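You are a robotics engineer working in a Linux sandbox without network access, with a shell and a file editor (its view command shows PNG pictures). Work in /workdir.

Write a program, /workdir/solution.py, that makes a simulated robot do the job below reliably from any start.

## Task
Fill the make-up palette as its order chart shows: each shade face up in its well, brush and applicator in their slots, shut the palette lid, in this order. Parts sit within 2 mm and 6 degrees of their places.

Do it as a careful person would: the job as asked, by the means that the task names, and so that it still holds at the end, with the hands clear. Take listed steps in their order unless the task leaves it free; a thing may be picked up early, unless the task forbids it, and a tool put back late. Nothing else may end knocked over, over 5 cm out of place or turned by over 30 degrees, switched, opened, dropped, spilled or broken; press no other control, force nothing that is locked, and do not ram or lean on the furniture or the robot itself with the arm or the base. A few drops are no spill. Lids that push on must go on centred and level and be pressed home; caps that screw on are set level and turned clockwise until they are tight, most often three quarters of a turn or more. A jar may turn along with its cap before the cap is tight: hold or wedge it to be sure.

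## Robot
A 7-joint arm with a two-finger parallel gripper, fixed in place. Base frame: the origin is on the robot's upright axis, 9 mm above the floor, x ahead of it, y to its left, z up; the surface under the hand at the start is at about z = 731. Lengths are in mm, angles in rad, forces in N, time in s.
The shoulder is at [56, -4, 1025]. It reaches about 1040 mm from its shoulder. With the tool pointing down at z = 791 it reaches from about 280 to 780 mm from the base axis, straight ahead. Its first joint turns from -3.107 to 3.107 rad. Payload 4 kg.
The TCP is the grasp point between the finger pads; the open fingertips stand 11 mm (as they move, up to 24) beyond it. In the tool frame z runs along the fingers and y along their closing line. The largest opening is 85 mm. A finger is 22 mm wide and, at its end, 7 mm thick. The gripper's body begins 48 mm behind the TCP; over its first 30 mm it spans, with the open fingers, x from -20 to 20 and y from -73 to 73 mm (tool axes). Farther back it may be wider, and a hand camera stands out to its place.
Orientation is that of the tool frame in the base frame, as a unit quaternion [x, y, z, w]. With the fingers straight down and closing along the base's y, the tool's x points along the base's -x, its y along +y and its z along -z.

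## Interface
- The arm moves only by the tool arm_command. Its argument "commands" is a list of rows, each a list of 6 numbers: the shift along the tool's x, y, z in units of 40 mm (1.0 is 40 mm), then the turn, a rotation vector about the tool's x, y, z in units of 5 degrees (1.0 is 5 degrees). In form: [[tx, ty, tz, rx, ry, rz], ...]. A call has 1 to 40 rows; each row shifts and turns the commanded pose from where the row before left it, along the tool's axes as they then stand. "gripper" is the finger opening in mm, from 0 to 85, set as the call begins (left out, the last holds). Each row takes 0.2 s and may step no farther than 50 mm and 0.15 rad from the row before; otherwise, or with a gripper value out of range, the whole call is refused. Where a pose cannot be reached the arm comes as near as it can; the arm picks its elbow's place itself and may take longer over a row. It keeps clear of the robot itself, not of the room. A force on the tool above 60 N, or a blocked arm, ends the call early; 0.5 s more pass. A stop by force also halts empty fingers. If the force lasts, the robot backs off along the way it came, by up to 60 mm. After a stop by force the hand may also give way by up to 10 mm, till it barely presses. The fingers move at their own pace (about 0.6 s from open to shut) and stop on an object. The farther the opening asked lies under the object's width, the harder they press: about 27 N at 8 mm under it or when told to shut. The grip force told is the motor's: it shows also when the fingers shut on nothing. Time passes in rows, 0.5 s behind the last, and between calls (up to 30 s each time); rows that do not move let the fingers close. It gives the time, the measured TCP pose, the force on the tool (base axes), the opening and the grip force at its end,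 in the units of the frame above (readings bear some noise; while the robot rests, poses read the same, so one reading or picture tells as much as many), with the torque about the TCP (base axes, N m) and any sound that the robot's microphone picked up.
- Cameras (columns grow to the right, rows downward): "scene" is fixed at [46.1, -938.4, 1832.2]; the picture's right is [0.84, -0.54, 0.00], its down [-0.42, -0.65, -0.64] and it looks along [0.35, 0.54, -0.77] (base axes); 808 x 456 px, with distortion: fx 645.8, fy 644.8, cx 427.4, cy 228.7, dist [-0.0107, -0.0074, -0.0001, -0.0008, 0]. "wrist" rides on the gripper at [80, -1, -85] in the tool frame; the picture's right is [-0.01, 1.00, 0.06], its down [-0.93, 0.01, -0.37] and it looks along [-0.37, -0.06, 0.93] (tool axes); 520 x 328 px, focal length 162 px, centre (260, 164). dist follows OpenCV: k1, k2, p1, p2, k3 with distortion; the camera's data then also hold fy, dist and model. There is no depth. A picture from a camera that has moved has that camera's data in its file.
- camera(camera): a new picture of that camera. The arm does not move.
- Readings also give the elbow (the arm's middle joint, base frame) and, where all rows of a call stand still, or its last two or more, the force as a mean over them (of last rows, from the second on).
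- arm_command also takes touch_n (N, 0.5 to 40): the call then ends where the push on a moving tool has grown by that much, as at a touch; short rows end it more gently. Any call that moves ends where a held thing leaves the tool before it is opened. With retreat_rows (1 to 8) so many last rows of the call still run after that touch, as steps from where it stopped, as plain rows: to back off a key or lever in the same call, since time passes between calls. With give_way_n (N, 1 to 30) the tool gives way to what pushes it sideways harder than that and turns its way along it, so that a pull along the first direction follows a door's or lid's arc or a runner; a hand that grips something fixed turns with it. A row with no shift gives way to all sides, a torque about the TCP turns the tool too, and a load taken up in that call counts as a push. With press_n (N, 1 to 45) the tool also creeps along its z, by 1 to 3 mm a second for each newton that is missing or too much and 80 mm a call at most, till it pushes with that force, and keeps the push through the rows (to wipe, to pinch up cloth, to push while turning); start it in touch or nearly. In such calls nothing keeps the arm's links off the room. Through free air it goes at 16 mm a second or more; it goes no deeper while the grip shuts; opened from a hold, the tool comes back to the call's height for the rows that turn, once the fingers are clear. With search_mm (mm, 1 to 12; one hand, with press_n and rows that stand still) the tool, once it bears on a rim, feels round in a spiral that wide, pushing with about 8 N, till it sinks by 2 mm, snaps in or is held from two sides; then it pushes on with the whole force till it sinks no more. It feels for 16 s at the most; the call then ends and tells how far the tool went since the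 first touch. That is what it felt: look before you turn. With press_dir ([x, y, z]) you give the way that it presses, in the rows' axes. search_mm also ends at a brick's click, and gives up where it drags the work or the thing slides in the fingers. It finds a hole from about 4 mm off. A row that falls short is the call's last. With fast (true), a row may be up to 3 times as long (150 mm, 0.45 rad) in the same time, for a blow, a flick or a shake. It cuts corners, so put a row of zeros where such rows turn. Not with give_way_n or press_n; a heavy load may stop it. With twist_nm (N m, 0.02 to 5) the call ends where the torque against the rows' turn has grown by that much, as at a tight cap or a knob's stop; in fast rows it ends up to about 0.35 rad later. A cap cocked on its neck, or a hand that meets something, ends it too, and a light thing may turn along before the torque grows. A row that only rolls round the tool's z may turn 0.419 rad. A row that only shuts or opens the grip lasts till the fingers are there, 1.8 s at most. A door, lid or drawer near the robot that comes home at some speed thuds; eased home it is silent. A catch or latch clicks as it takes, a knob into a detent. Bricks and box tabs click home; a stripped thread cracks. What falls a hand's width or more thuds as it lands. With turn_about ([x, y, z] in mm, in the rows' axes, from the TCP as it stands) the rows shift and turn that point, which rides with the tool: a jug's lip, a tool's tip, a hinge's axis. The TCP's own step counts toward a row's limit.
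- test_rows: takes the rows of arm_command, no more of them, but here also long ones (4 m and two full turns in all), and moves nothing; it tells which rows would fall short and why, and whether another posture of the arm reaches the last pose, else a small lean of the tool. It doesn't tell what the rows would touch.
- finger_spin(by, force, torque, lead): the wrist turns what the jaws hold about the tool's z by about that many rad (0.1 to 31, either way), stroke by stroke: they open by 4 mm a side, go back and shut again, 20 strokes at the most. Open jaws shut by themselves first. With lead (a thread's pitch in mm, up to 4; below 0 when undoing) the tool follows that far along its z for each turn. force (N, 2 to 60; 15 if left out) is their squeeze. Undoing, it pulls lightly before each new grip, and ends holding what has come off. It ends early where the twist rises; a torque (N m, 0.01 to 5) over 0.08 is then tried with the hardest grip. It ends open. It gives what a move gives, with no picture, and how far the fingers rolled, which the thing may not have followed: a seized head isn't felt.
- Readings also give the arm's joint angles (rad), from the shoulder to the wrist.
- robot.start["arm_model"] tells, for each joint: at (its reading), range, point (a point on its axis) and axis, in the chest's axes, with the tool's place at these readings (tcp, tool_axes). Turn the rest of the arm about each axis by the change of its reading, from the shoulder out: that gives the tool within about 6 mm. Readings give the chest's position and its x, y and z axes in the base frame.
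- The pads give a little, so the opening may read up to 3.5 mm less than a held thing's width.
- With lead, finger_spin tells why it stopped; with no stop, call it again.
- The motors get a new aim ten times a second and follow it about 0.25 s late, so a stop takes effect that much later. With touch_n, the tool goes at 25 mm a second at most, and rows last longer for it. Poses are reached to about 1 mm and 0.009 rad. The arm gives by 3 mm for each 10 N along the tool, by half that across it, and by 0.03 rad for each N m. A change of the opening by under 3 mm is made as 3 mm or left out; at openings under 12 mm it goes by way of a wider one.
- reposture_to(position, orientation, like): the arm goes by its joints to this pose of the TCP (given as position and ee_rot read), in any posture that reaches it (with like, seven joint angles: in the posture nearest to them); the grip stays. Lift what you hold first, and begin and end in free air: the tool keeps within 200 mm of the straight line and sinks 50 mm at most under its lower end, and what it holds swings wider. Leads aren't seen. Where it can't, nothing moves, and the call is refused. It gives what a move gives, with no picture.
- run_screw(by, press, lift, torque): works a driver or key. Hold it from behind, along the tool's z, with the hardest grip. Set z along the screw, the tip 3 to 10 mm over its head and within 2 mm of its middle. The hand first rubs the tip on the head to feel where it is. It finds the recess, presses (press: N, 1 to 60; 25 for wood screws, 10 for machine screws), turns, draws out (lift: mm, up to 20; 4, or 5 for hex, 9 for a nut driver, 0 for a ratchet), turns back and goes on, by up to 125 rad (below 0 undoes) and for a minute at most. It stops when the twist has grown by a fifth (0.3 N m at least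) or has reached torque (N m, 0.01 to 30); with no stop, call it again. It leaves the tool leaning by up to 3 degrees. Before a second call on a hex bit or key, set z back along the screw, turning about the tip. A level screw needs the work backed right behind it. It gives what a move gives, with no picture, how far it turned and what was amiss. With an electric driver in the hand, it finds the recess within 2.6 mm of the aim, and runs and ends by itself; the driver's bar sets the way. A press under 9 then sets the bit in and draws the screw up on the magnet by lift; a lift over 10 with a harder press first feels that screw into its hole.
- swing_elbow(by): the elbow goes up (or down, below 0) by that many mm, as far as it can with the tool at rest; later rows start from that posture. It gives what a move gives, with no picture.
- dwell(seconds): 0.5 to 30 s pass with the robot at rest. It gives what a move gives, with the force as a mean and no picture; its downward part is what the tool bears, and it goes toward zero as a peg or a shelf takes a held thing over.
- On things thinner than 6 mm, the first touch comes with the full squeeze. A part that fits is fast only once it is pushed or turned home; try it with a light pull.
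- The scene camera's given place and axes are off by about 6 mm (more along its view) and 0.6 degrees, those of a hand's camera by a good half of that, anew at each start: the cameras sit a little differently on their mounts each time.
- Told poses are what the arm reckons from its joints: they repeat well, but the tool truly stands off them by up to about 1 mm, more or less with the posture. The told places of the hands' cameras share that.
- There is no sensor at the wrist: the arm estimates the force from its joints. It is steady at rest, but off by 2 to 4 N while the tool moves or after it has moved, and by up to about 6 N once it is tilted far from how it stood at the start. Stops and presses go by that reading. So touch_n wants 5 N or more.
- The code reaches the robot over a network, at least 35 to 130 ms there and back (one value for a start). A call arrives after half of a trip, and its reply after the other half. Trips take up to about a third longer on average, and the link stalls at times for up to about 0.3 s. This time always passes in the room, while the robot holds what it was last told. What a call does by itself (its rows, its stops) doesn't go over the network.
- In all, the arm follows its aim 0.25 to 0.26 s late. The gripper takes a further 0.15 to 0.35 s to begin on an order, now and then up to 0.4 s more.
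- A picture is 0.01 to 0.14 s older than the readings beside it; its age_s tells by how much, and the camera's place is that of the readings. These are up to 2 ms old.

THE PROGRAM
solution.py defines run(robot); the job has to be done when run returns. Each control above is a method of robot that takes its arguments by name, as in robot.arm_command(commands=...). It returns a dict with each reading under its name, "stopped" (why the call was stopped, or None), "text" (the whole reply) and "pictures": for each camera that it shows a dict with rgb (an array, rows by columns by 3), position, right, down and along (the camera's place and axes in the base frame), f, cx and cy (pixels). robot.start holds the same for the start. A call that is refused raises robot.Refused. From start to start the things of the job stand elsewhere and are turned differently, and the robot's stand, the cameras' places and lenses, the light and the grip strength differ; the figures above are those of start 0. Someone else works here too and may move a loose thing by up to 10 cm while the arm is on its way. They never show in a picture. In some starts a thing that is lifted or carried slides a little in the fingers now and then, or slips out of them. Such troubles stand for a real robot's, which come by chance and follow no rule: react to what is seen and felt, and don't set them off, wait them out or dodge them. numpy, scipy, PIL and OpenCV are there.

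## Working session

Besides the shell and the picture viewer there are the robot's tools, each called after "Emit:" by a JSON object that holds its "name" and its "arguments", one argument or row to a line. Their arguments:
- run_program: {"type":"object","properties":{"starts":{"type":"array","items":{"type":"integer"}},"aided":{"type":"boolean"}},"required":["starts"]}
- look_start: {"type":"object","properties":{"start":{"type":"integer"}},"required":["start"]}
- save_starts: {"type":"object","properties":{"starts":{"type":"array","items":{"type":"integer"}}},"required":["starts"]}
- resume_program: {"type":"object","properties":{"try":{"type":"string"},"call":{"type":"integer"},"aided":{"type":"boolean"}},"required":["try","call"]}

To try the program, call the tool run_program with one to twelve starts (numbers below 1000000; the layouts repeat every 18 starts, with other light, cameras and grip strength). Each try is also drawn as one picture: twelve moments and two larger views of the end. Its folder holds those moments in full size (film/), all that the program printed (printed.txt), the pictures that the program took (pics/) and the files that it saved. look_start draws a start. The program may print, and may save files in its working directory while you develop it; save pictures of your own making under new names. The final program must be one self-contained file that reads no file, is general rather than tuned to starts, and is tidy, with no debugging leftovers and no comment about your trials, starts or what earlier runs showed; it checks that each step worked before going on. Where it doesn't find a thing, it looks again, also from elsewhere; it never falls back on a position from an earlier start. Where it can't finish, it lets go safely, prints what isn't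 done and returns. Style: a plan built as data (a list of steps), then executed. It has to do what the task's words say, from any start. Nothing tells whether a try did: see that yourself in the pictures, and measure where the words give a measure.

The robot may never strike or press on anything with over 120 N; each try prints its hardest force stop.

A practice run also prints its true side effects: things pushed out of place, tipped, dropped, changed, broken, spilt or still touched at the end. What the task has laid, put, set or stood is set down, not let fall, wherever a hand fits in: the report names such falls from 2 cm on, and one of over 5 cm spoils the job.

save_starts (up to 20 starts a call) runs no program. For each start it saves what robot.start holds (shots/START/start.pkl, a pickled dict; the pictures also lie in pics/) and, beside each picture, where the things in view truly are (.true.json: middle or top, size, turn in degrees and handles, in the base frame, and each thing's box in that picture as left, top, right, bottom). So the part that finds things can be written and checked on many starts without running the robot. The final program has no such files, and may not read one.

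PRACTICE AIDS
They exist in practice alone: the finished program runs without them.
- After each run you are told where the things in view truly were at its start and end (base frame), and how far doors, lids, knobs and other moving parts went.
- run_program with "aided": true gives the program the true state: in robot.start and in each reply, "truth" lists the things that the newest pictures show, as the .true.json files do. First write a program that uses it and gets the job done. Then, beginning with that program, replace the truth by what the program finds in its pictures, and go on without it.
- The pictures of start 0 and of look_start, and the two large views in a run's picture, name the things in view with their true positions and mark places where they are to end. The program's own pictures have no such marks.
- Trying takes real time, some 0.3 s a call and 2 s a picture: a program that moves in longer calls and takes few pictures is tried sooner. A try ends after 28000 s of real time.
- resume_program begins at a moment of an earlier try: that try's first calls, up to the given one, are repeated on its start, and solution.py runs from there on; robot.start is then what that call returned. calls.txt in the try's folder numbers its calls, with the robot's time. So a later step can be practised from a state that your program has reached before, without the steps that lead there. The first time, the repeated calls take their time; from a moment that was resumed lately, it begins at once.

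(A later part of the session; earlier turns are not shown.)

```bash
cd /workdir && sed -n 420,900p solution.py
```

```text
                                           turned(normals, palette.yaw), span, least, margin)
        edges.append((points[found], pixels, across))
    return [np.vstack(column) for column in zip(*edges)]


def fit_palette(views, palette, empty, spans, free):
    """Fit the first `free` of: x, y, yaw, scale, the camera's mount and the height, to the edges.
    Gives the palette, the share of the edges that agree with it, and their number."""
    mount = views[0].lens.mount
    state = np.r_[palette.centre[:2], palette.yaw, palette.scale, mount, palette.centre[2]]
    doubt = np.array([30, 30, 0.3, 0.1, 5, 5, 8, 0.01, 0.01, 0.01, 20])[:free]
    prior = np.r_[state[:4], np.zeros(6), state[10]][:free]

    def unpack(values):
        full = np.r_[values, state[free:]]
        return Palette(full[[0, 1, 10]], full[2], full[3]), full[4:10]

    def misses(values, edges):
        guess, guess_mount = unpack(values)
        return np.concatenate(
            [np.sum((view.project(guess.point(local), guess_mount) - pixels) * across, 1)
             for view, (local, pixels, across) in zip(views, edges)]
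            + [0.3 * (values - prior) / doubt])

    for span in spans:
        margin = 1.5 if span < 3 else 5
        edges = [palette_edges(view, palette, empty, span, margin) for view in views]
        fit = least_squares(misses, state[:free], x_scale=doubt, loss="cauchy",
                            f_scale=0.2 * span, args=(edges,))
        state[:free] = fit.x
        palette, mount[:] = unpack(fit.x)
    agree = np.abs(fit.fun[:-free]) < 0.7
    return palette, agree.sum() / max(len(agree), 1), agree.sum()


def find_lid(views, palette, low, high):
    """The lid's angle between `low` and `high`, from the gold clasp on its edge, or None."""
    angles = np.arange(low, high, 0.5 * DEG)
    middles = palette.on_lid(angles[:, None], CLASP[0], 0.0, CLASP[1])
    left = palette.scale * heading(palette.yaw + np.pi / 2)
    score = 0.0
    for view in views:
        across = np.cross(middles - view.place, left)
        across *= 9 / np.linalg.norm(across, axis=-1, keepdims=True)
        points = np.hstack([middles + np.outer([-13, -6, 0, 6, 13, -25, 25], left),
                            middles - across, middles + across])
        gold = view.colours(points)[..., 2]
        excess = np.sort(gold[:, :5], 1)[:, 1] - np.sort(gold[:, 5:], 1)[:, 2]
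        score += np.clip(excess, 0, 15) * view.sees(points, 1.5).all(1)
    score = ndimage.gaussian_filter1d(score, 2.0)
    return min(angles[score.argmax()], LID_STOP) if score.max() > 12 else None


# --------------------------------------------------------------------------------------- parts

TOOL_RINGS = (-3.5, 0.0, 1.3, 2.6)      # where colours are read, out from a tool's outline


@dataclass(eq=False)
class Part:
    kind: str
    centre: np.ndarray      # middle of the top face
    yaw: float              # direction of the long side; for a tool, of its tip
    well: int = -1          # where the chart wants it; -1 for a spare
    doubt: float = 0.0      # how badly its shape and colour match
    pitch: float = 0.0
    bank: float = 0.0
    face_down: bool = False

    @property
    def faint(self):
        """Whether some other thing could look as much like the part as this does."""
        return self.doubt > {"round": 12, "oblong": 10.5, "tool": 17}[self.kind]

    def point(self, local, scale):
        axes = Rotation.from_euler("ZYX", [self.yaw, self.pitch, self.bank]).as_matrix()
        return self.centre + scale * np.asarray(local, float) @ axes.T

    def gap(self, points, scale):
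        """Level distance of points from the part's outline."""
        local = turned(points - self.centre, -self.yaw)[..., :2]
        half = scale * np.array(PART_SIZE[self.kind][:2]) / 2
        if self.kind == "round":
            return np.linalg.norm(local, axis=-1) - half[0]
        return box_gap(local, -half, half)


def is_bare(lab, shadow=15):
    """Whether a colour is the table's, darker by `shadow` at the most."""
    return (np.hypot(lab[..., 1], lab[..., 2]) < 6.5) & (lab[..., 0] > BARE[0] - shadow)


def is_metal(lab):
    """Whether a colour is that of a pan's back: light, and neutral or a little cool."""
    return lab[0] > 48 and lab[1] > -4 and -13 < lab[2] < 1.5 - lab[1]


def top_view(views, grid, palette):
    """The grid's points at the height of the loose parts' tops, and the colours there."""
    points = grid.points(palette.table + 7.5 * palette.scale)
    return points, mosaic(views, points)[0]


def shade(lab):
    """Colours in a space where distance tells shades apart and depends little on the light."""
    rgb = cv2.cvtColor(np.float32(lab).reshape(1, -1, 3), cv2.COLOR_Lab2RGB).reshape(np.shape(lab))
    hue = tints(rgb)
    strength = np.hypot(np.linalg.norm(hue, axis=-1, keepdims=True), 0.13)
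    return np.concatenate([0.3 * lab[..., :1], 25 * hue / strength], -1)


def unlikeness(lab, wanted, kind):
    """How far colours are from the wanted shades. For tools, a shadow is allowed for."""
    off = shade(lab) - wanted
    if kind == "tool":
        off[..., 0] -= np.clip(off[..., 0], -0.2 * wanted[..., 0], 0)
    return np.linalg.norm(off, axis=-1)


def colour_spots(kind):
    """Points at which to read the colours of a part's body and of its tip."""
    ring, _ = circle_outline(1.0, 6)
    if kind == "tool":
        return np.array([ring * [10, 1.5, 0] + HANDLE_MIDDLE, ring * 1.5 + TIP_MIDDLE])
    return np.array([ring * 4, ring * 7])


def colour_step(a, b):
    return cv2.transform(cv2.absdiff(a, b), np.array([[0.7, 1, 1]]))


def crispness(steps, unevenness):
    """Up to 1 where the colour steps all round an outline stand out against those within it."""
    clear = steps / (steps + 3 + np.mean(unevenness, axis=0))
    return clear.mean(0) - clear.std(0)


def peaks(scores, yaws, least, apart):
    """Score, cell and direction of each peak in a stack of maps, one map for each direction."""
    best, turn = np.max(scores, axis=0), np.argmax(scores, axis=0)
    cells = np.argwhere((best > least) & (best >= cv2.dilate(best, disc(apart))))
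    return [(best[i, j], (i, j), yaws[turn[i, j]]) for i, j in cells]


def find_pans(lab, cell, kind, least, halo=()):
    """Patches of a pan's shape that are even inside and differ from all that surrounds them,
    or from a thin line of shadow at one of the distances in `halo`."""
    length, width, _ = PART_SIZE[kind]
    points, normals = (circle_outline(width / 2, 12) if kind == "round"
                       else box_outline(length / 2, width / 2, corner=4.5, spacing=9.0))
    pad = int(40 / cell)
    padded = cv2.copyMakeBorder(lab, *[pad] * 4, cv2.BORDER_REPLICATE)

    def colours(out, yaw):
        corners = pad + np.rint(turned(points + out * normals, yaw) / cell).astype(int)
        return [padded[i:i + lab.shape[0], j:j + lab.shape[1]] for i, j, _ in corners]

    yaws, scores = np.arange(0, 1 if kind == "round" else 180, 10) * DEG, []
    for yaw in yaws:
        inner, *outer = (colours(out, yaw) for out in (-4.5, *halo, 1.5 + width / 9))
        steps = np.max([list(map(colour_step, inner, ring)) for ring in outer], axis=0)
        scores.append(crispness(steps, [colour_step(a, lab) for a in inner]))
    return peaks(scores, yaws, least, 14 / cell)


def find_tools(lab, cell, shades, least):
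    """Outlined bars with the given shades of handle and tip. A handle may be as light as the
    table, so a thin line of shadow also counts as an outline."""
    handle, tip = (np.clip((limit - unlikeness(lab, wanted, "tool")) / 4, 0, 1)
                   for wanted, limit in zip(shades, (9.5, 12)))
    length, width, _ = PART_SIZE["tool"]
    points, normals = box_outline(length / 2, width / 2, corner=3.5, spacing=6.5)
    off_the_seam = np.abs(points[:, 0] - HANDLE_END) > 4
    points, normals = points[off_the_seam], normals[off_the_seam]
    cores = np.where(points[:, :1] > HANDLE_END, TIP_MIDDLE, HANDLE_MIDDLE)

    def read(image, cells, local, yaw):
        return sample(image, (cells + turned(local, yaw)[:, None, :2] / cell)[..., ::-1])

    yaws = np.arange(0, 360, 7.5) * DEG
    scores = np.zeros((len(yaws), *tip.shape), np.float32)
    for score, yaw in zip(scores, yaws):
        cells = np.argwhere(tip > least) - np.rint(turned(TIP_MIDDLE, yaw)[:2] / cell).astype(int)
        like = (read(handle, cells, [(-17, 0, 0), (3, 0, 0)], yaw).prod(0)
                * read(tip, cells, [TIP_MIDDLE], yaw)[0])
        cells, like = cells[like > least], like[like > least]
        if len(cells):
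            inner, *outer = (read(lab, cells, points + out * normals, yaw) for out in TOOL_RINGS)
            score[tuple(cells.T)] = like * crispness(
                np.max([colour_step(inner, ring) for ring in outer], axis=0),
                colour_step(inner, read(lab, cells, cores, yaw)))
    return peaks(scores, yaws, least, 14 / cell)


def settle(part, eye, palette):
    """Move a part along the line of sight to the height at which it lies there."""
    for _ in range(2):
        ray = part.centre - eye
        part.centre = eye + ray * (palette.part_top(part.kind, part.centre) - eye[2]) / ray[2]


def find_parts(views, grid, palette, chart, order):
    """The loose and the seated parts within the grid."""
    points, lab = top_view(views, grid, palette)
    scale, cell = palette.scale, grid.cell / palette.scale
    bare = np.float32(is_bare(lab) | (palette.jig_gap(points) < 0))
    in_the_open = cv2.blur(bare, (int(110 / grid.cell),) * 2) > 0.45
    pans = [(*pan, kind) for kind in ("round", "oblong")
            for pan in find_pans(lab, cell, kind, 0.4)]
    tools = [(*tool, kind) for shades, (kind, _, _) in zip(order, WELLS) if kind == "tool"
             for tool in find_tools(lab, cell, shades, 0.3)]
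    finds = sorted(pans, reverse=True) + sorted(tools, reverse=True)
    finds.sort(key=lambda find: find[3] != "tool" and find[0] < 0.55)    # blurred pans go last
    parts = []
    for score, spot, yaw, kind in finds:
        part = Part(kind, points[spot], yaw)
        spots = part.point(colour_spots(kind), scale)
        under_tip = [other.kind for other in parts if other.gap(spots[1], scale).min() < 0]
        if (not in_the_open[spot] or chart.hides(part.centre) or "tool" in under_tip
                or any(other.gap(spots[0], scale).min() < 0 for other in parts)):
            continue
        colours = np.median(lab[grid.index(spots)], axis=1)
        unlike = unlikeness(colours, order, kind).max(1)
        unlike[[well[0] != kind for well in WELLS]] = np.inf
        around = bare[grid.index(part.point(part_outline(kind, 9.0)[0], scale))].mean()
        part.well = int(unlike.argmin()) if unlike.min() < 9 or kind == "tool" else -1
        part.doubt = ((9 if part.well < 0 else unlike.min()) + 20 * (1 - score)
                      + 6 * (1 - around + len(under_tip)))
        if part.doubt < (21 if kind == "tool" else 16):
            parts.append(part)
    for part in parts:
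        settle(part, np.mean([view.place for view in views], axis=0), palette)
    # The gold hinge beside the dark jig can pass for a brush.
    return [part for part in parts if part.kind != "tool" or palette.hinge_gap(part.centre) > 12]


def fit_part(views, part, scale, doubt, spans=(5, 3, 2)):
    """Fit a pan's coloured face, or a tool's handle, to its edges. `doubt` says how far the part
    may be from the guess: along, across, up, and in yaw, pitch and bank.
    Gives the part and the share of its outline that agrees with it."""
    points, normals = part_outline(part.kind, -PAN_RIM)
    if part.kind == "tool":
        points, normals = box_outline(HANDLE_END - HANDLE_MIDDLE[0], 5.0, spacing=1.2)
        points += HANDLE_MIDDLE
    doubt = np.r_[doubt, 0.5]
    images, outlines = [], []
    for view in views:
        body = np.median(view.colours(part.point(colour_spots(part.kind)[0], scale)), axis=0)
        images.append(np.linalg.norm((view.lab - body) * np.float32([0.7, 1, 1]), axis=-1))
        # A dark handle's walls look like its top, so on the camera's side its foot is the edge.
        facing = turned(normals, part.yaw) * (view.place - part.point(points, scale))
        foot = (facing.sum(1) > 0) & (part.kind == "tool") & (body[0] < 40)
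        outlines.append(points - np.outer(foot, UP) * PART_SIZE[part.kind][2])

    def unpack(values):
        return replace(part, centre=part.centre + turned(values[:3], part.yaw),
                       yaw=part.yaw + values[3], pitch=values[4], bank=values[5])

    def misses(values, edges, usual):
        guess = unpack(values)
        pixels_off = np.concatenate(
            [np.sum((view.project(guess.point(outline[found] + values[6] * normals[found], scale))
                     - pixels) * across, 1)
             for view, outline, (found, pixels, across) in zip(views, outlines, edges)])
        softened = np.sign(pixels_off) * usual * np.sqrt(np.log1p((pixels_off / usual) ** 2))
        return np.r_[softened, 0.3 * values / doubt]

    values = np.zeros(7)
    for span in spans:
        guess = unpack(values)
        outward = turned(normals, guess.yaw)
        edges = [find_edges(view, image, guess.point(outline, scale), outward, span, 1.0, 0.7)
                 for view, image, outline in zip(views, images, outlines)]
        fit = least_squares(misses, values, x_scale=doubt, args=(edges, 0.2 * span))
        values = fit.x
    return unpack(values), np.sum(np.abs(fit.fun[:-7]) < 0.48) / (len(points) * len(views))


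def fit_flat(view, part, scale):
    """Fit a part that lies flat, if its outline shows. Gives the share of that which does."""
    fitted, agree = fit_part([view], part, scale, (4, 4, 0.1, 0.2, 0.01, 0.01), (3, 2))
    if agree > 0.4:
        part.centre, part.yaw = fitted.centre, fitted.yaw
    return agree


def find_backs(view, grid, palette, chart, well):
    """Pans of a well's shape that lie face down. Their shade is hidden, so much doubt remains."""
    kind = WELLS[well][0]
    points, lab = top_view([view], grid, palette)
    for score, spot, yaw in find_pans(lab, grid.cell / palette.scale, kind, 0.4, (1.0, 2.5)):
        if is_metal(lab[spot]) and not chart.hides(points[spot]):
            part = Part(kind, points[spot], yaw, well, face_down=True)
            settle(part, view.place, palette)
            score += fit_flat(view, part, palette.scale)
            if score > 1.1:
                yield replace(part, doubt=21 - score)


def stands_high(part, view, earlier):
    """Whether earlier views show a doubtful pan's pattern too, but well above the table.
    The dark mouth of a cup can pass for a pan."""
    if part.kind == "tool" or part.doubt < 5:
        return False
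    patch = Grid(part.centre - 20, part.centre + 20, 2.0).points(part.centre[2]).reshape(-1, 3)
    rays, rises = patch - view.place, np.arange(0, 60, 3.0)
    layers = mosaic(earlier, patch + rises[:, None, None] * rays / rays[:, 2:])[0]
    likeness = cv2.matchTemplate(layers[..., 0], view.colours(patch)[None, :, 0],
                                 cv2.TM_CCOEFF_NORMED)
    return likeness.max() > 0.6 and rises[likeness.argmax()] > 15


def slide_in_jaws(view, part, scale):
    """How far a held part sits along the jaws from where it is thought to be."""
    length, _, height = PART_SIZE[part.kind]
    if part.kind == "tool":
        ends = ((0.5 - length / 2, 1 - height), (HANDLE_END, 0), (length / 2 - 0.5, -1))
        points = np.array([(x, y, z) for x, z in ends for y in np.linspace(-3, 3, 5)])
        normals = np.tile([1.0, 0, 0], (len(points), 1))
    else:
        (face, normals), (body, out) = part_outline(part.kind, -PAN_RIM), part_outline(part.kind)
        ends, near = np.abs(normals[:, 0]) > 0.6, out[:, 0] < -0.6
        points = np.vstack([face[ends] - FACE_DROP * UP, body[near] - height * UP])
        normals = np.vstack([normals[ends], out[near]])
    slides = np.arange(-9, 9, 0.1)
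    points = points + slides[:, None, None] * [1, 0, 0]
    inner, edge, outer = (view.colours(part.point(points + out * normals, scale))
                          for out in (-0.8, 0, 0.8))
    steps = np.sum((outer - edge) * (edge - inner), -1).clip(0) ** 0.25
    score = ndimage.gaussian_filter1d(steps.mean(1), 3) * (1 - 0.04 * np.abs(slides))
    return scale * slides[score.argmax()]


# --------------------------------------------------------------------------------------- chart

@dataclass
class Chart:
    """The order chart: a drawing of the palette, hinge side up, on a leaning board."""
    centre: np.ndarray
    yaw: float
    slope: float
    scale: float

    @property
    def axes(self):
        return Rotation.from_euler("ZY", [self.yaw, -self.slope]).as_matrix()

    def point(self, local):
        return self.centre + self.scale * np.asarray(local, float) @ self.axes.T

    def local(self, points):
        return (points - self.centre) @ self.axes / self.scale

    def hides(self, points):
        local = self.local(points)
        return (local[..., 2] < 3) & (np.abs(local[..., 1]) < CHART_HALF_WIDTH + 10)


def chart_discs(view, guess):
    """The drawn round wells that a view shows: their places in the drawing and their pixels."""
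    wells = np.array([(a, b, 0.0) for kind, a, b in WELLS if kind == "round"])
    grid = Grid((-130, -240), (130, 240), 1.5)
    lab, _ = mosaic([view], guess.point(grid.points(0.0)))
    discs = np.array([at_height(grid.xy[spot], 0.0)
                      for _, spot, _ in find_pans(lab, grid.cell, "round", 0.6)]).reshape(-1, 3)
    best = (6, None, None)
    for middle, zoom in itertools.product(discs, np.arange(0.75, 1.3, 0.05)):
        gaps = np.linalg.norm((middle + zoom * (wells - wells.mean(0)))[:, None] - discs, axis=-1)
        hit = gaps.min(1) < 10
        if hit.sum() > best[0]:
            best = (hit.sum(), wells[hit], view.project(guess.point(discs[gaps.argmin(1)[hit]])))
    return best[1:]


def find_chart(views, palette):
    """The chart behind the palette, or None unless two views show its round wells."""
    guess = Chart(palette.centre + turned([300, 0, 105], palette.yaw), palette.yaw, 60 * DEG, 1.65)
    sightings = [(view, *chart_discs(view, guess)) for view in views]
    sightings = [sighting for sighting in sightings if sighting[1] is not None]
    if len(sightings) < 2:
        return None
    prior = np.r_[guess.centre, guess.yaw, guess.slope, guess.scale]
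    doubt = np.array([100, 100, 100, 0.3, 0.2, 0.2])

    def misses(values):
        chart = Chart(values[:3], *values[3:])
        return np.concatenate([(view.project(chart.point(wells)) - pixels).ravel()
                               for view, wells, pixels in sightings] + [(values - prior) / doubt])

    fit = least_squares(misses, prior, x_scale=doubt, loss="soft_l1")
    return Chart(fit.x[:3], *fit.x[3:]) if np.median(np.abs(fit.fun)) < 2 else None


def read_order(views, chart):
    """The shades of body and tip that the chart shows in each well, or None if one is hidden."""
    order = []
    for kind, a, b in WELLS:
        lab, count = mosaic(views, chart.point(colour_spots(kind) + [a, b, 0]))
        if count.min() == 0:
            return None
        order.append(shade(np.median(lab, axis=1)))
    return np.array(order)


# ----------------------------------------------------------------------------------- obstacles

def flat_pixels(views, level):
    """For each view, the pixels that show something low: the other views agree on its colour."""
    grid = Grid((100, -850), (1050, 850), 4.0)
    floor = grid.points(level)
    usual, count = mosaic(views, floor)
    agrees = [view.sees(floor)
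              & (np.linalg.norm(shade(view.colours(floor)) - shade(usual), axis=-1) < 6)
              for view in views]
    flat = np.sum(agrees, axis=0) >= np.maximum(3, 0.75 * count)
    pixels = np.dstack(np.indices(views[0].rgb.shape[:2])[::-1])
    return [(flat & agree)[grid.index(view.on_level(pixels, level))]
            for view, agree in zip(views, agrees)]


class Room:
    """The tall things that the hand keeps clear of: the lid, the chart and whatever else stands
    on the table. The last is the space through which no view shows the table or a flat thing."""

    CELL, LOW, HIGH = 6.0, 54.0, 200.0

    def __init__(self, views, palette, chart, lid, parts):
        self.palette, self.chart, self.lid = palette, chart, lid
        self.grid = Grid((100, -850), (1050, 850), self.CELL)
        floor = self.grid.points(palette.table)

        def carve(cells, height, see_through):
            cells = cells.copy()
            for view, image in zip(views, see_through):
                cells[cells] = sample(image, view.project(floor[cells] + height * UP)) < 0.5
            return cells

        bare = [is_bare(view.lab) for view in views]
        flat = np.logical_or(bare, flat_pixels(views, palette.table + 7))
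        bare, flat = ([cv2.erode(np.float32(mask), disc(1)) * view.open_pixels(4.0)
                       for view, mask in zip(views, masks)] for masks in (bare, flat))
        covered = (np.any([view.sees(floor) for view in views], axis=0) & ~chart.hides(floor)
                   & (np.linalg.norm(self.grid.xy, axis=-1) > 320) & (palette.jig_gap(floor) > 10))
        for part in parts:
            covered &= part.gap(floor, palette.scale) > 10
        solid = []
        for height in np.arange(0, self.HIGH + 60, self.CELL):
            covered = carve(covered, height, bare) & (height <= self.HIGH)
            solid.append(carve(covered, height, flat) if height > 15 else covered)
        things, count = ndimage.label(np.dstack(solid))
        high = np.bincount(things[..., int(self.LOW / self.CELL):].ravel(), minlength=count + 1)
        free = (things == 0) | (high[things] < 8)
        self.distance = (ndimage.distance_transform_edt(free) - 1) * self.CELL

    def things_gap(self, points):
        height = points[..., 2] - self.palette.table
        level = np.clip(height / self.CELL, 0, self.distance.shape[2] - 1)
        return self.distance[(*self.grid.index(points), level.astype(int))]

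    def lid_gap(self, points):
        """A lid that leans back may sink on to its stop, so it takes up that whole sector."""
        local = self.palette.local(points) - [HINGE, 0, 0]
        last = LID_STOP if self.lid > 100 * DEG else self.lid + 3 * DEG
        angle = np.clip(np.arctan2(local[..., 0], local[..., 2]) + np.pi / 2, self.lid - DEG, last)
        c, s = np.cos(angle), np.sin(angle)
        in_lid = np.stack([local[..., 2] * s - local[..., 0] * c, local[..., 1],
                           local[..., 0] * s + local[..., 2] * c], -1)
        return self.palette.scale * box_gap(in_lid, (0, -CASE_HALF[1], 0),
                                            (CLASP[0] + 2, CASE_HALF[1], LID_THICKNESS))

    def chart_gap(self, points):
        local = self.chart.local(points)
        height = points[..., 2] - self.chart.point([CHART_TOP, 0, 0])[2]
        return np.maximum(height, self.chart.scale * np.maximum(
            local[..., 2], np.abs(local[..., 1]) - CHART_HALF_WIDTH)) - 3

    def clearance(self, poses, opening, laden=False):
        """For each pose, the hand's least distance from anything tall."""
        poses = np.atleast_2d(poses)
        points = (hand_points(int(opening), laden) @ tool_axes(poses).transpose(0, 2, 1)
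                  + poses[:, None, :3])
```

```bash
cd /workdir && sed -n 900,1400p solution.py
```

```text
                  + poses[:, None, :3])
        return np.min([gap(points) for gap in (self.things_gap, self.lid_gap, self.chart_gap)],
                      axis=(0, 2))


# ----------------------------------------------------------------------------------------- arm

class Arm:
    """Moves the tool between poses. `aim` is the commanded pose, `at` the measured one."""

    def __init__(self, robot):
        self.robot, self.lens = robot, Lens()
        self.aim = np.zeros(6)
        self.read(robot.start)
        self.aim = self.at.copy()
        model = robot.start["arm_model"]
        joints = np.array(model["point"], float)
        self.shoulder = robot.start["chest position"] + at_height(joints[0], joints[1, 2])
        self.span = np.linalg.norm(joints[[3, 5]] - joints[[1, 3]], axis=1).sum()
        self.wrist = np.linalg.norm(model["tcp"] - joints[5])

    def read(self, reply):
        axes = Rotation.from_quat(reply["ee_rot"]).as_matrix() @ FINGERS_DOWN
        yaw, tilt, roll = Rotation.from_matrix(axes).as_euler("ZYX")
        self.at = pose(reply["position"], self.aim[3] + wrap(yaw - self.aim[3]), -tilt, roll)
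        self.width, self.joints = reply["width"], np.array(reply["joint angles"], float)
        self.reply = reply

    def bearing(self, point):
        return np.arctan2(point[..., 1] - self.shoulder[1], point[..., 0] - self.shoulder[0])

    @property
    def easy_way(self):
        """The sense of yaw in which the last joint has the most room."""
        return -np.sign(self.joints[2])

    def reaches(self, poses):
        offset = poses[..., :3] - self.wrist * tool_axes(poses)[..., 2] - self.shoulder
        stretch = np.linalg.norm(offset, axis=-1) / self.span
        yaw = self.easy_way * (poses[..., 3] - np.arctan2(offset[..., 1], offset[..., 0]))
        elbow = 2 * np.arccos(stretch.clip(max=1))
        return (stretch > 0.34) & (stretch < 0.985) & (np.abs(yaw - 0.6 * elbow) < 2.75)

    def move(self, *targets, step=45.0, turn=0.14, **options):
        """Go through the poses in straight lines. False if something ended the move early."""
        path = line_through([self.aim, *targets], step, turn)
        path = np.vstack([path, path[-1:]])
        axes = tool_axes(path)
        shifts = np.einsum("nji,nj->ni", axes[:-1], np.diff(path[:, :3], axis=0))
        turns = Rotation.from_matrix(axes[:-1].transpose(0, 2, 1) @ axes[1:]).as_rotvec()
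        rows = np.hstack([shifts / 40, turns / (5 * DEG)]).tolist()
        for first in range(0, len(rows), 40):
            stretch = path[first:first + 41]
            reply = self.robot.arm_command(commands=rows[first:first + 40], **options)
            self.aim = stretch[len(stretch) // 2]
            self.read(reply)
            self.aim = stretch[-1]
            if reply["stopped"] or "out of reach" in reply["text"]:
                line = line_through(stretch, 0.1, 0.002)
                gaps = np.linalg.norm((line - self.at) * [1, 1, 1, 50, 50, 50], axis=1)
                self.aim = line[gaps.argmin()] if gaps.min() < 3 else self.at.copy()
                return False
        return True

    def go(self, *targets, **options):
        if not self.move(*targets, **options):
            raise Trouble(self.reply["stopped"] or "a pose is out of reach")

    def feel_down(self, depth, step=2.0):
        """Sink by up to `depth`. True if the tool touched something."""
        arrived = self.move(shifted(self.aim, -depth * UP), step=step, touch_n=6)
        if not arrived and not self.reply["stopped"]:
            raise Trouble("a pose is out of reach")
        return not arrived

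    def press(self, force):
        """Push along the tool with this force, from a touch, and then ease off."""
        self.read(self.robot.arm_command(commands=[[0.0] * 6] * 10, press_n=force))
        self.aim = shifted(self.aim, (self.at[2] - self.aim[2] - ARM_GIVE * force) * UP)
        self.go(shifted(self.aim, (ARM_GIVE * force + 16) * UP), step=8.0)
        self.renew_aim()

    def grip(self, opening):
        """Set the opening and wait until the fingers are there or held up."""
        for _ in range(4):
            before = self.width
            self.read(self.robot.arm_command(commands=[[0.0] * 6], gripper=float(opening)))
            if min(abs(self.width - opening), abs(self.width - before)) < 0.5:
                break

    def reposture(self, target, like):
        try:
            reply = self.robot.reposture_to(
                position=target[:3].tolist(), like=[float(angle) for angle in like],
                orientation=Rotation.from_matrix(tool_axes(target)).as_quat().tolist())
        except self.robot.Refused:
            return False
        self.aim = target
        self.read(reply)
        if reply["stopped"]:
            self.aim = self.at.copy()
        return not reply["stopped"]

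    def renew_aim(self):
        """Rows are relative, so stops blur the commanded pose; this sets it exactly again."""
        self.reposture(self.aim, self.joints)

    def free_wrist(self):
        """Take a posture in which the last joint can turn far both ways."""
        side = np.sign(self.joints[6])
        for place in ([450, 0, 1050], [520, 0, 1080], [430, 130, 1050], [430, -130, 1050]):
            for k in (side, -side):
                like = [-0.8 * k, 0.7, -1.6 * k, 1.55, -2.45 * k, -1.6, -0.8 * k]
                if self.reposture(pose(place), like) and abs(self.joints[6]) < 1.4:
                    return
            self.move(pose(place))
        raise Trouble("the arm finds no posture that frees its wrist")

    def look(self):
        picture = self.robot.camera(camera="wrist")["pictures"]["wrist"]
        return View(picture, self.at, self.width, self.lens)


# ------------------------------------------------------------------------------ motion planning

HOVER = 32.0        # parts are carried this high: clear of flat things, and no long fall
LID_JAWS = 38.0     # the opening in which the lid's edge rides loosely
LID_AJAR = 62 * DEG     # led to here, the lid stays up and leaves room behind the palette
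LID_DOWN = 24 * DEG     # from here on, the lid can be pressed shut from above


@dataclass
class Grasp:
    pose: np.ndarray        # where the open fingertips meet what the part lies on
    width: float
    opening: float
    twist: float            # the hand's yaw against that of a square hold
    square: bool            # held so, the part can go straight into its well


def has_room(arm, room, low, opening, need):
    """Whether the hand can work at a low pose and has free air above it."""
    column = np.array([shifted(low, rise * UP) for rise in (0, 16, HOVER, 55, 80, 110)])
    return arm.reaches(column[:3]).all() and room.clearance(column, opening).min() >= need


def find_route(arm, room, goal, opening, laden):
    """Poses that lead to the goal in reach and clear of everything, or None. Where the straight
    line is blocked, trees of random steps grow from both ends; a load stays low if it can."""
    ends = np.array([arm.aim, goal])
    tight = room.clearance(ends, opening, laden)

    def distances(poses, other):
        return np.linalg.norm((poses - other) * [1, 1, 1, 80, 160, 160], axis=-1)

    def advance(start, target):
        """The last clear pose on the line to the target, and whether it is the target."""
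        poses = line_through([start, target], 10.0, 0.09)
        need = (tight + 0.1 * distances(poses[:, None], ends)).min(1).clip(max=14) - 1.5
        good = arm.reaches(poses) & (room.clearance(poses, opening, laden) >= need)
        good[0] = True
        return poses[good.argmin() - 1], good.all()

    def straighten(path):
        if len(path) == 1:
            return []
        last = next((k for k in range(len(path) - 1, 1, -1) if advance(path[0], path[k])[1]), 1)
        return [path[last]] + straighten(path[last:])

    if advance(*ends)[1]:
        return [goal]
    low = np.r_[ends[:, :2].min(0) - 200, ends[:, 2].min(), ends[:, 3].min() - 0.7, 0, 0]
    high = np.r_[ends[:, :2].max(0) + 200, ends[:, 2].max(), ends[:, 3].max() + 0.7, 0.4, 0]
    random, trees = np.random.default_rng(0), ([[ends[0]]], [[ends[1]]])
    for count in range(900):
        target = random.uniform(low, shifted(high, (0 if laden and count < 500 else 150) * UP))
        for tree, stride in ((trees[count % 2], 70), (trees[1 - count % 2], 2000)):
            gaps = distances(np.array([path[-1] for path in tree]), target)
            path = tree[gaps.argmin()]
            share = stride / max(gaps.min(), stride)
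            target, arrived = advance(path[-1], path[-1] + share * (target - path[-1]))
            if np.array_equal(target, path[-1]):
                break
            tree.append(path + [target])
        else:
            if arrived:
                return straighten(line_through(trees[0][-1] + trees[1][-1][-2::-1], 40.0, 0.4))
    return None


def holds(kind):
    """How the jaws can sit on a part: their yaw against it, and their shift along themselves."""
    if kind == "round":
        return itertools.product(np.arange(24) * 15 * DEG, (0, 7, -7))
    shifts = {"oblong": ((0, 8, -8, 18, -18), (0, 12, -12)),
              "tool": ((-3, 5, -11, 13, -19), (0, 8, -8))}[kind]
    return [(quarter * np.pi / 2, shift if quarter < 2 else -shift)
            for quarter in range(4) for shift in shifts[quarter % 2]]


def grasps(arm, room, part, clutter, missed, detour):
    """Ways to take a part, the best first. `clutter` are points of flat things around it,
    `missed` the grasps that have not worked, and `detour` is the cost of having to grip anew."""
    palette, bearing = room.palette, arm.bearing(part.centre)
    length, width, _ = palette.size(part.kind)
    on_case = palette.case_gap(part.centre) < 0
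    floor = at_height(part.centre, palette.centre[2] if on_case else palette.table)
    gaps = part.gap(clutter, palette.scale)
    clutter = clutter[(gaps > 5) & (gaps < 40)]
    lies_free = (palette.jig_gap(part.centre) > width / 2 - 3
                 and (part.kind != "tool" or np.sum((gaps > 4) & (gaps < 7)) < 4))
    options = []
    for (turn, shift), tilt, spare in itertools.product(
            holds(part.kind), np.array([0, 8, 16, 24, 32, -12, -24]) * DEG, (15, 8)):
        middle = bearing + 0.6 * arm.easy_way
        yaw = middle + wrap(part.yaw + turn - middle)
        twist = {"round": 0, "oblong": turn % np.pi, "tool": turn}[part.kind]
        across = length if abs(np.sin(twist)) > 0.5 else width
        offset = (shift + 9 * tilt) * heading(yaw) + 11 * abs(np.sin(tilt)) * UP
        tips, opening = pose(floor + offset, yaw, tilt), across + spare
        square = lies_free and tilt == 0 and twist == 0 and abs(shift) < length / 5
        grasp = Grasp(behind_tips(tips, opening), across, opening, wrap(twist), square)
        near = np.abs(turned(clutter - tips[:3], -yaw)[:, :2])
        crowd = np.sum(box_gap(near, (0, 0), (11, opening / 2 + 7)) < 3)
        tried = sum(np.linalg.norm(other.pose[:3] - grasp.pose[:3]) < 12
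                    and abs(wrap(other.pose[3] - yaw, np.pi)) < 0.4 for other in missed)
        cost = (abs(yaw - (bearing + palette.yaw) / 2) + 5 * abs(tilt) + detour * (not square)
                + abs(shift) / 10 + (spare < 15) + 3 * np.log1p(crowd) + 3 * tried)
        options.append((cost, grasp))
    queue = [(cost + extra, need, grasp) for cost, grasp in options
             for need, extra in ((12, 0), (5, 4))]
    for _, need, grasp in sorted(queue, key=lambda entry: entry[0]):
        if has_room(arm, room, grasp.pose, grasp.opening, need):
            yield grasp


def drags(arm, room, part, clutter):
    """Ways to slide a part under a fingertip: the pose on its top, and the pull."""
    scale, bearing = room.palette.scale, arm.bearing(part.centre)
    clutter = clutter[part.gap(clutter, scale) > 5]
    spot = part.centre - (0 if part.kind == "tool" else 6) * heading(bearing)
    leans = sorted(itertools.product((0, 30, -30, 75, -75), (0, 18, 28, 36), (0, 20, -20)),
                   key=lambda lean: np.abs(lean) @ (0.3, 1, 1))
    for swerve in np.array([0, 30, -30, 60, -60, 90, -90, 135, -135, 180]) * DEG:
        pulls = np.outer(np.linspace(0, -70, 5), heading(bearing + swerve))
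        if np.all(part.gap(clutter - pulls[:, None], scale) > 2):
            for yaw, tilt, roll in np.array(leans) * DEG:
                corner = 11 * (tilt > 0) * turned([np.cos(tilt), 0, np.sin(tilt)], bearing + yaw)
                start = behind_tips(pose(spot + corner, bearing + yaw, tilt, roll), 0)
                if all(has_room(arm, room, shifted(start, pull), 0, 6) for pull in pulls):
                    yield start, pulls[-1]


def quarter_turn(point, yaw, corner, opening):
    """Poses that lean the hand as far as the table allows, from one side to the other, about a
    point between the fingertips: at their middle, or at the corner 1 or -1."""
    leans = [pose(point, yaw, tilt) for tilt in np.linspace(33, -55, 9) * DEG]
    return [shifted(p, tool_axes(p) @ [-7 * corner, 0, 1.5 - fingertip(opening)]) for p in leans]


def lid_pose(arm, palette, angle, hook=0.0):
    """The pose in which the open jaws straddle the lid's edge, beside the clasp.
    Behind a lid that leans back, the far finger reaches deeper by `hook`."""
    way = arm.easy_way
    lean = np.interp(angle, [30 * DEG, 95 * DEG], [30 * DEG, 12 * DEG])
    slant = np.clip((np.pi / 2 - angle - lean) / (45 * DEG), -1, 1)
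    out = LID_LENGTH + hook * min(slant, 0)
    edge = pose(palette.on_lid(angle, out, 45 * way, LID_THICKNESS / 2),
                palette.yaw + way * np.pi / 2, 0, -way * lean)
    return shifted(edge, tool_axes(edge) @ [0, -9 * way * slant, 14 - fingertip(LID_JAWS)])


# ----------------------------------------------------------------------------------------- job

# Bearing (degrees), distance and tilt (degrees) of the poses from which the table is surveyed.
SURVEY = ((0, 420, 0), (45, 420, 0), (42, 660, 15), (14, 660, 15), (-14, 660, 15),
          (-42, 660, 15), (-45, 420, 0))
SECOND_SURVEY = ((-60, 540, 5), (-28, 540, 5), (0, 560, 5), (28, 540, 5), (60, 540, 5))
# Distance back, height and tilt (degrees) of the poses from which a part is looked at.
CLOSE_LOOKS = ((-35, 130, 0), (0, 150, 5), (0, 180, 12), (40, 180, 20), (80, 200, 28),
               (130, 190, 34))
SQUEEZE = 5.0               # the opening asked for lies so far under a part's width
TEST_LIFT = 6.0             # so short a lift only pulls lightly on a thing that is fixed
FINGER_ROOM = (22.0, 9.5)   # what a finger needs beside a well to let go
# Shifts, along and across the jaws, by which a part that is held up feels for its well.
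NUDGES = ((-1.3, 0, 0), (0, 1.2, 0), (1.3, 0, 0), (0, -1.2, 0), (-2.8, 0, 0), (2.8, 0, 0))


class Job:
    def __init__(self, robot):
        self.arm = Arm(robot)
        self.views, self.close_views = [], []
        self.palette = self.chart = self.order = self.room = None
        self.parts, self.filled = [], set()
        self.fixtures, self.spots, self.used_spots = None, None, []
        self.held, self.grasp, self.missed = None, None, []
        self.leans = {}             # by well: the lean that lays a tool on its edge flat
        self.trim = np.zeros(3)     # where the wells are felt, against where they are seen
        self.lead = 0.0             # from the TCP along the jaws to the middle of the held part
        self.hang = 0.0             # from the TCP down to the underside of the held part

    @property
    def empty(self):
        return [i for i in range(len(WELLS)) if i not in self.filled]

    # ---- getting to know the table

    def free_wrist(self):
        self.arm.free_wrist()

    def survey(self, stations):
        for bearing, span, tilt in stations:
            point = at_height(span * heading(bearing * DEG), TABLE_GUESS + 280)
            self.travel(pose(point, bearing * DEG, tilt * DEG), 85)
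            yield self.arm.look()

    def look_from(self, ahead, left, height, yaw=0, tilt=0):
        """A picture from a pose that is given against the palette, with its angles in degrees."""
        point = self.palette.centre + turned([ahead, left, height], self.palette.yaw)
        self.travel(pose(point, self.palette.yaw + yaw * DEG, tilt * DEG), 85)
        return self.arm.look()

    def find_palette(self):
        """Find the empty palette, and calibrate the camera on its wells."""
        for stations in (SURVEY, SECOND_SURVEY):
            self.views += self.survey(stations)
            self.arm.lens.tint = table_tint(self.views)
            self.palette, score = spot_palette(self.views)
            if score < 0.6:
                continue
            close = [self.look_from(10, 0, 200)]
            self.palette, _, _ = fit_palette(close, self.palette, self.empty, (8, 6, 4, 2), 3)
            close += [self.look_from(*station) for station in
                      ((-35, 0, 130, -65), (-35, 0, 130, 65), (-25, 0, 130, 0, 25), (-10, 0, 75))]
            self.views, self.close_views = self.views + close, close
            self.palette, agree, count = fit_palette(close, self.palette, self.empty,
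                                                     (8, 6, 4, 2.5, 1.5, 1.5), 11)
            if agree > 0.75 and count > 1500:
                return
            self.arm.lens.mount[:] = 0
            self.arm.go(shifted(self.arm.aim, 150 * UP))
        raise Trouble("the palette is not to be seen")

    def read_chart(self):
        for left, tilt in ((-90, 30), (90, 30), (0, 40), (-170, 35), (170, 35)):
            self.views.append(self.look_from(40, left, 240, 0, tilt))
            self.chart = find_chart(self.views, self.palette)
            self.order = self.chart and read_order(self.views, self.chart)
            if self.order is not None and left >= 0:
                return
        raise Trouble("the order chart cannot be read")

    def take_stock(self):
        """Find the parts, the lid's angle, what stands in the way and where there is free table."""
        palette = self.palette
        lid = find_lid(self.views, palette, 60 * DEG, 130 * DEG) or 108 * DEG
        grid = Grid((230, -720), (930, 740), 2.0)
        parts = find_parts(self.views, grid, palette, self.chart, self.order)
        self.room = Room(self.views, palette, self.chart, lid,
                         [part for part in parts if part.doubt < 10])
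        self.parts = [part for part in parts if self.in_the_clear(part)]
        sure = [part for part in self.parts
                if part.doubt < 11 or part is self.best(part.well, self.parts)]
        points, lab = top_view(self.views, grid, palette)
        fixed = np.all([part.gap(points, palette.scale) > 10 for part in sure]
                       + [palette.jig_gap(points) > -10, ~is_bare(lab)], axis=0)
        self.fixtures = cKDTree(grid.xy[fixed])
        known = [part.centre for part in sure] + list(palette.point(box_outline(100, 140)[0]))
        spots = Grid((300, -600), (750, 600), 20.0).points(palette.table).reshape(-1, 3)
        self.spots = spots[Delaunay(np.array(known)[:, :2]).find_simplex(spots[:, :2]) >= 0]

    def feel_palette(self):
        """Touch the case's rim, and calibrate again, so that sight and touch agree on heights."""
        self.open_lid()
        arm, seen = self.arm, self.palette
        self.travel(pose(seen.point([-20, -87, 0]) + (fingertip(0) + 14) * UP, seen.yaw), 0)
        touched = arm.feel_down(22)
        felt = replace(seen, centre=at_height(seen.centre, arm.at[2] - fingertip(0)))
        self.rise()
        if not touched or abs(felt.table - seen.table) > 6:
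            raise Trouble("the palette is not felt where it was seen")
        self.palette, _, _ = fit_palette(self.close_views, felt, self.empty, (4, 2.5, 1.5), 10)
        self.room.palette = self.palette

    # ---- moving about

    def travel(self, goal, opening=None):
        if not self.try_travel(goal, opening):
            raise Trouble("there is no clear way for the hand")

    def try_travel(self, goal, opening=None):
        """Go to a pose round all that is in the way; with an `opening`, the hand is empty."""
        arm, laden = self.arm, opening is None
        route = [goal] if self.room is None else find_route(
            arm, self.room, goal, arm.width if laden else opening, laden)
        if route is None:
            return False
        if not laden and abs(opening - arm.width) > 1:
            arm.grip(opening)
        arm.go(*route, step=25.0 if laden else 40.0, turn=0.1 if laden else 0.14)
        return True

    def rise(self, height=HOVER):
        self.arm.go(shifted(self.arm.aim, height * UP), step=12.0)

    # ---- finding a part

    def best(self, well, parts):
        return min((part for part in parts if part.well == well),
                   key=lambda part: part.doubt, default=None)

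    def in_the_clear(self, part):
        return self.room.things_gap(at_height(part.centre, self.palette.table + 20)) > 0

    def take_note(self, view, centre, reach, well):
        """Bring the list of parts up to date with what a view shows around a place.
        Where the pan for `well` does not show, one that lies face down may be it."""
        grid = Grid(centre - reach - 30, centre + reach + 30, 1.5 if reach < 200 else 2.0)

        def shown(part):
            outline = part.point(part_outline(part.kind, 3.0)[0], self.palette.scale)
            return np.abs(part.centre - centre)[:2].max() < reach and view.sees(outline).all()

        def credible(parts):
            return [part for part in parts if shown(part) and self.in_the_clear(part)
                    and not stands_high(part, view, self.views)]

        seen = credible(find_parts([view], grid, self.palette, self.chart, self.order))
        if WELLS[well][0] != "tool" and all(part.faint for part in seen if part.well == well):
            seen += credible(find_backs(view, grid, self.palette, self.chart, well))
        for part, grasp in itertools.product(seen, self.missed):
            if part.faint and part.gap(grasp.pose[:3], self.palette.scale) < 15:
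                part.doubt += 5
        self.parts = seen + [part for part in self.parts if not shown(part)]
        return seen

    def look_at(self, point, swing):
        """A view of a place on the table, from as close as there is room for, or None."""
        for (back, height, tilt), turn in itertools.product(CLOSE_LOOKS, (swing, 0)):
            yaw = self.arm.bearing(point) + turn
            goal = pose(at_height(point - back * heading(yaw), self.palette.table + height),
                        yaw, tilt * DEG)
            if (self.arm.reaches(goal) and self.room.clearance(goal, 85) > 15
                    and self.try_travel(goal, min(self.arm.width, 50))):
                self.arm.grip(85)
                return self.arm.look()
        return None

    def leads(self, well):
        """Places where a part may be: where it last was, then wherever it shows from higher up."""
        stations, known = SURVEY + SECOND_SURVEY, self.best(well, self.parts)
        if known:
            yield known.centre
            span = np.clip(np.linalg.norm(known.centre[:2]) - 40, 400, 620)
            stations = ((self.arm.bearing(known.centre) / DEG, span, 5),) + stations
        for view in self.survey(stations):
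            middle = view.on_level(view.centre, self.palette.centre[2])
            seen = self.take_note(view, middle, 300, well)
            yield from (part.centre for part in seen if part.well == well)

    def inspect(self, well, place, swing):
        """Follow up a lead. Gives the well's part, or None, and a close view of it."""
        for _ in range(3):
            view = self.look_at(place, swing)
            part = view and self.best(well, self.take_note(view, place, 130, well))
            if not part:
                break
            if np.linalg.norm(part.centre - place) < 45:
                fit_flat(view, part, self.palette.scale)
                return part, view
            place = part.centre
        return None, None

    def locate(self, well):
        """The part for a well, and a new close view of it. A faint likeness is believed only
        where nothing better turns up."""
        faint = []
        for place, swing in zip(self.leads(well), itertools.cycle((0, 45 * DEG, -45 * DEG))):
            part, view = self.inspect(well, place, swing)
            if part and not part.faint:
                return part, view
            if part:
                faint.append((part, swing))
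        for lead, swing in sorted(faint, key=lambda entry: entry[0].doubt):
            part, view = self.inspect(well, lead.centre, swing)
            if part:
                return part, view
        raise Trouble("the part is not to be seen")

    # ---- handling a part

    def obstacles_near(self, part, view):
        """Points of the flat things that the fingers should not come down on."""
        palette = self.palette
        others = [other for other in self.parts
                  if other is not part and other.well not in self.filled]
        others += [Part(WELLS[i][0], palette.seat(i), palette.yaw) for i in self.filled]
        points = [other.point(part_outline(other.kind, grow)[0], palette.scale)
                  for other in others for grow in (0, -3)]
        cells, lab = top_view([view], Grid(part.centre - 99, part.centre + 99, 1.5), palette)
        # Away from what the survey showed, a dim patch is the hand's own shadow.
```

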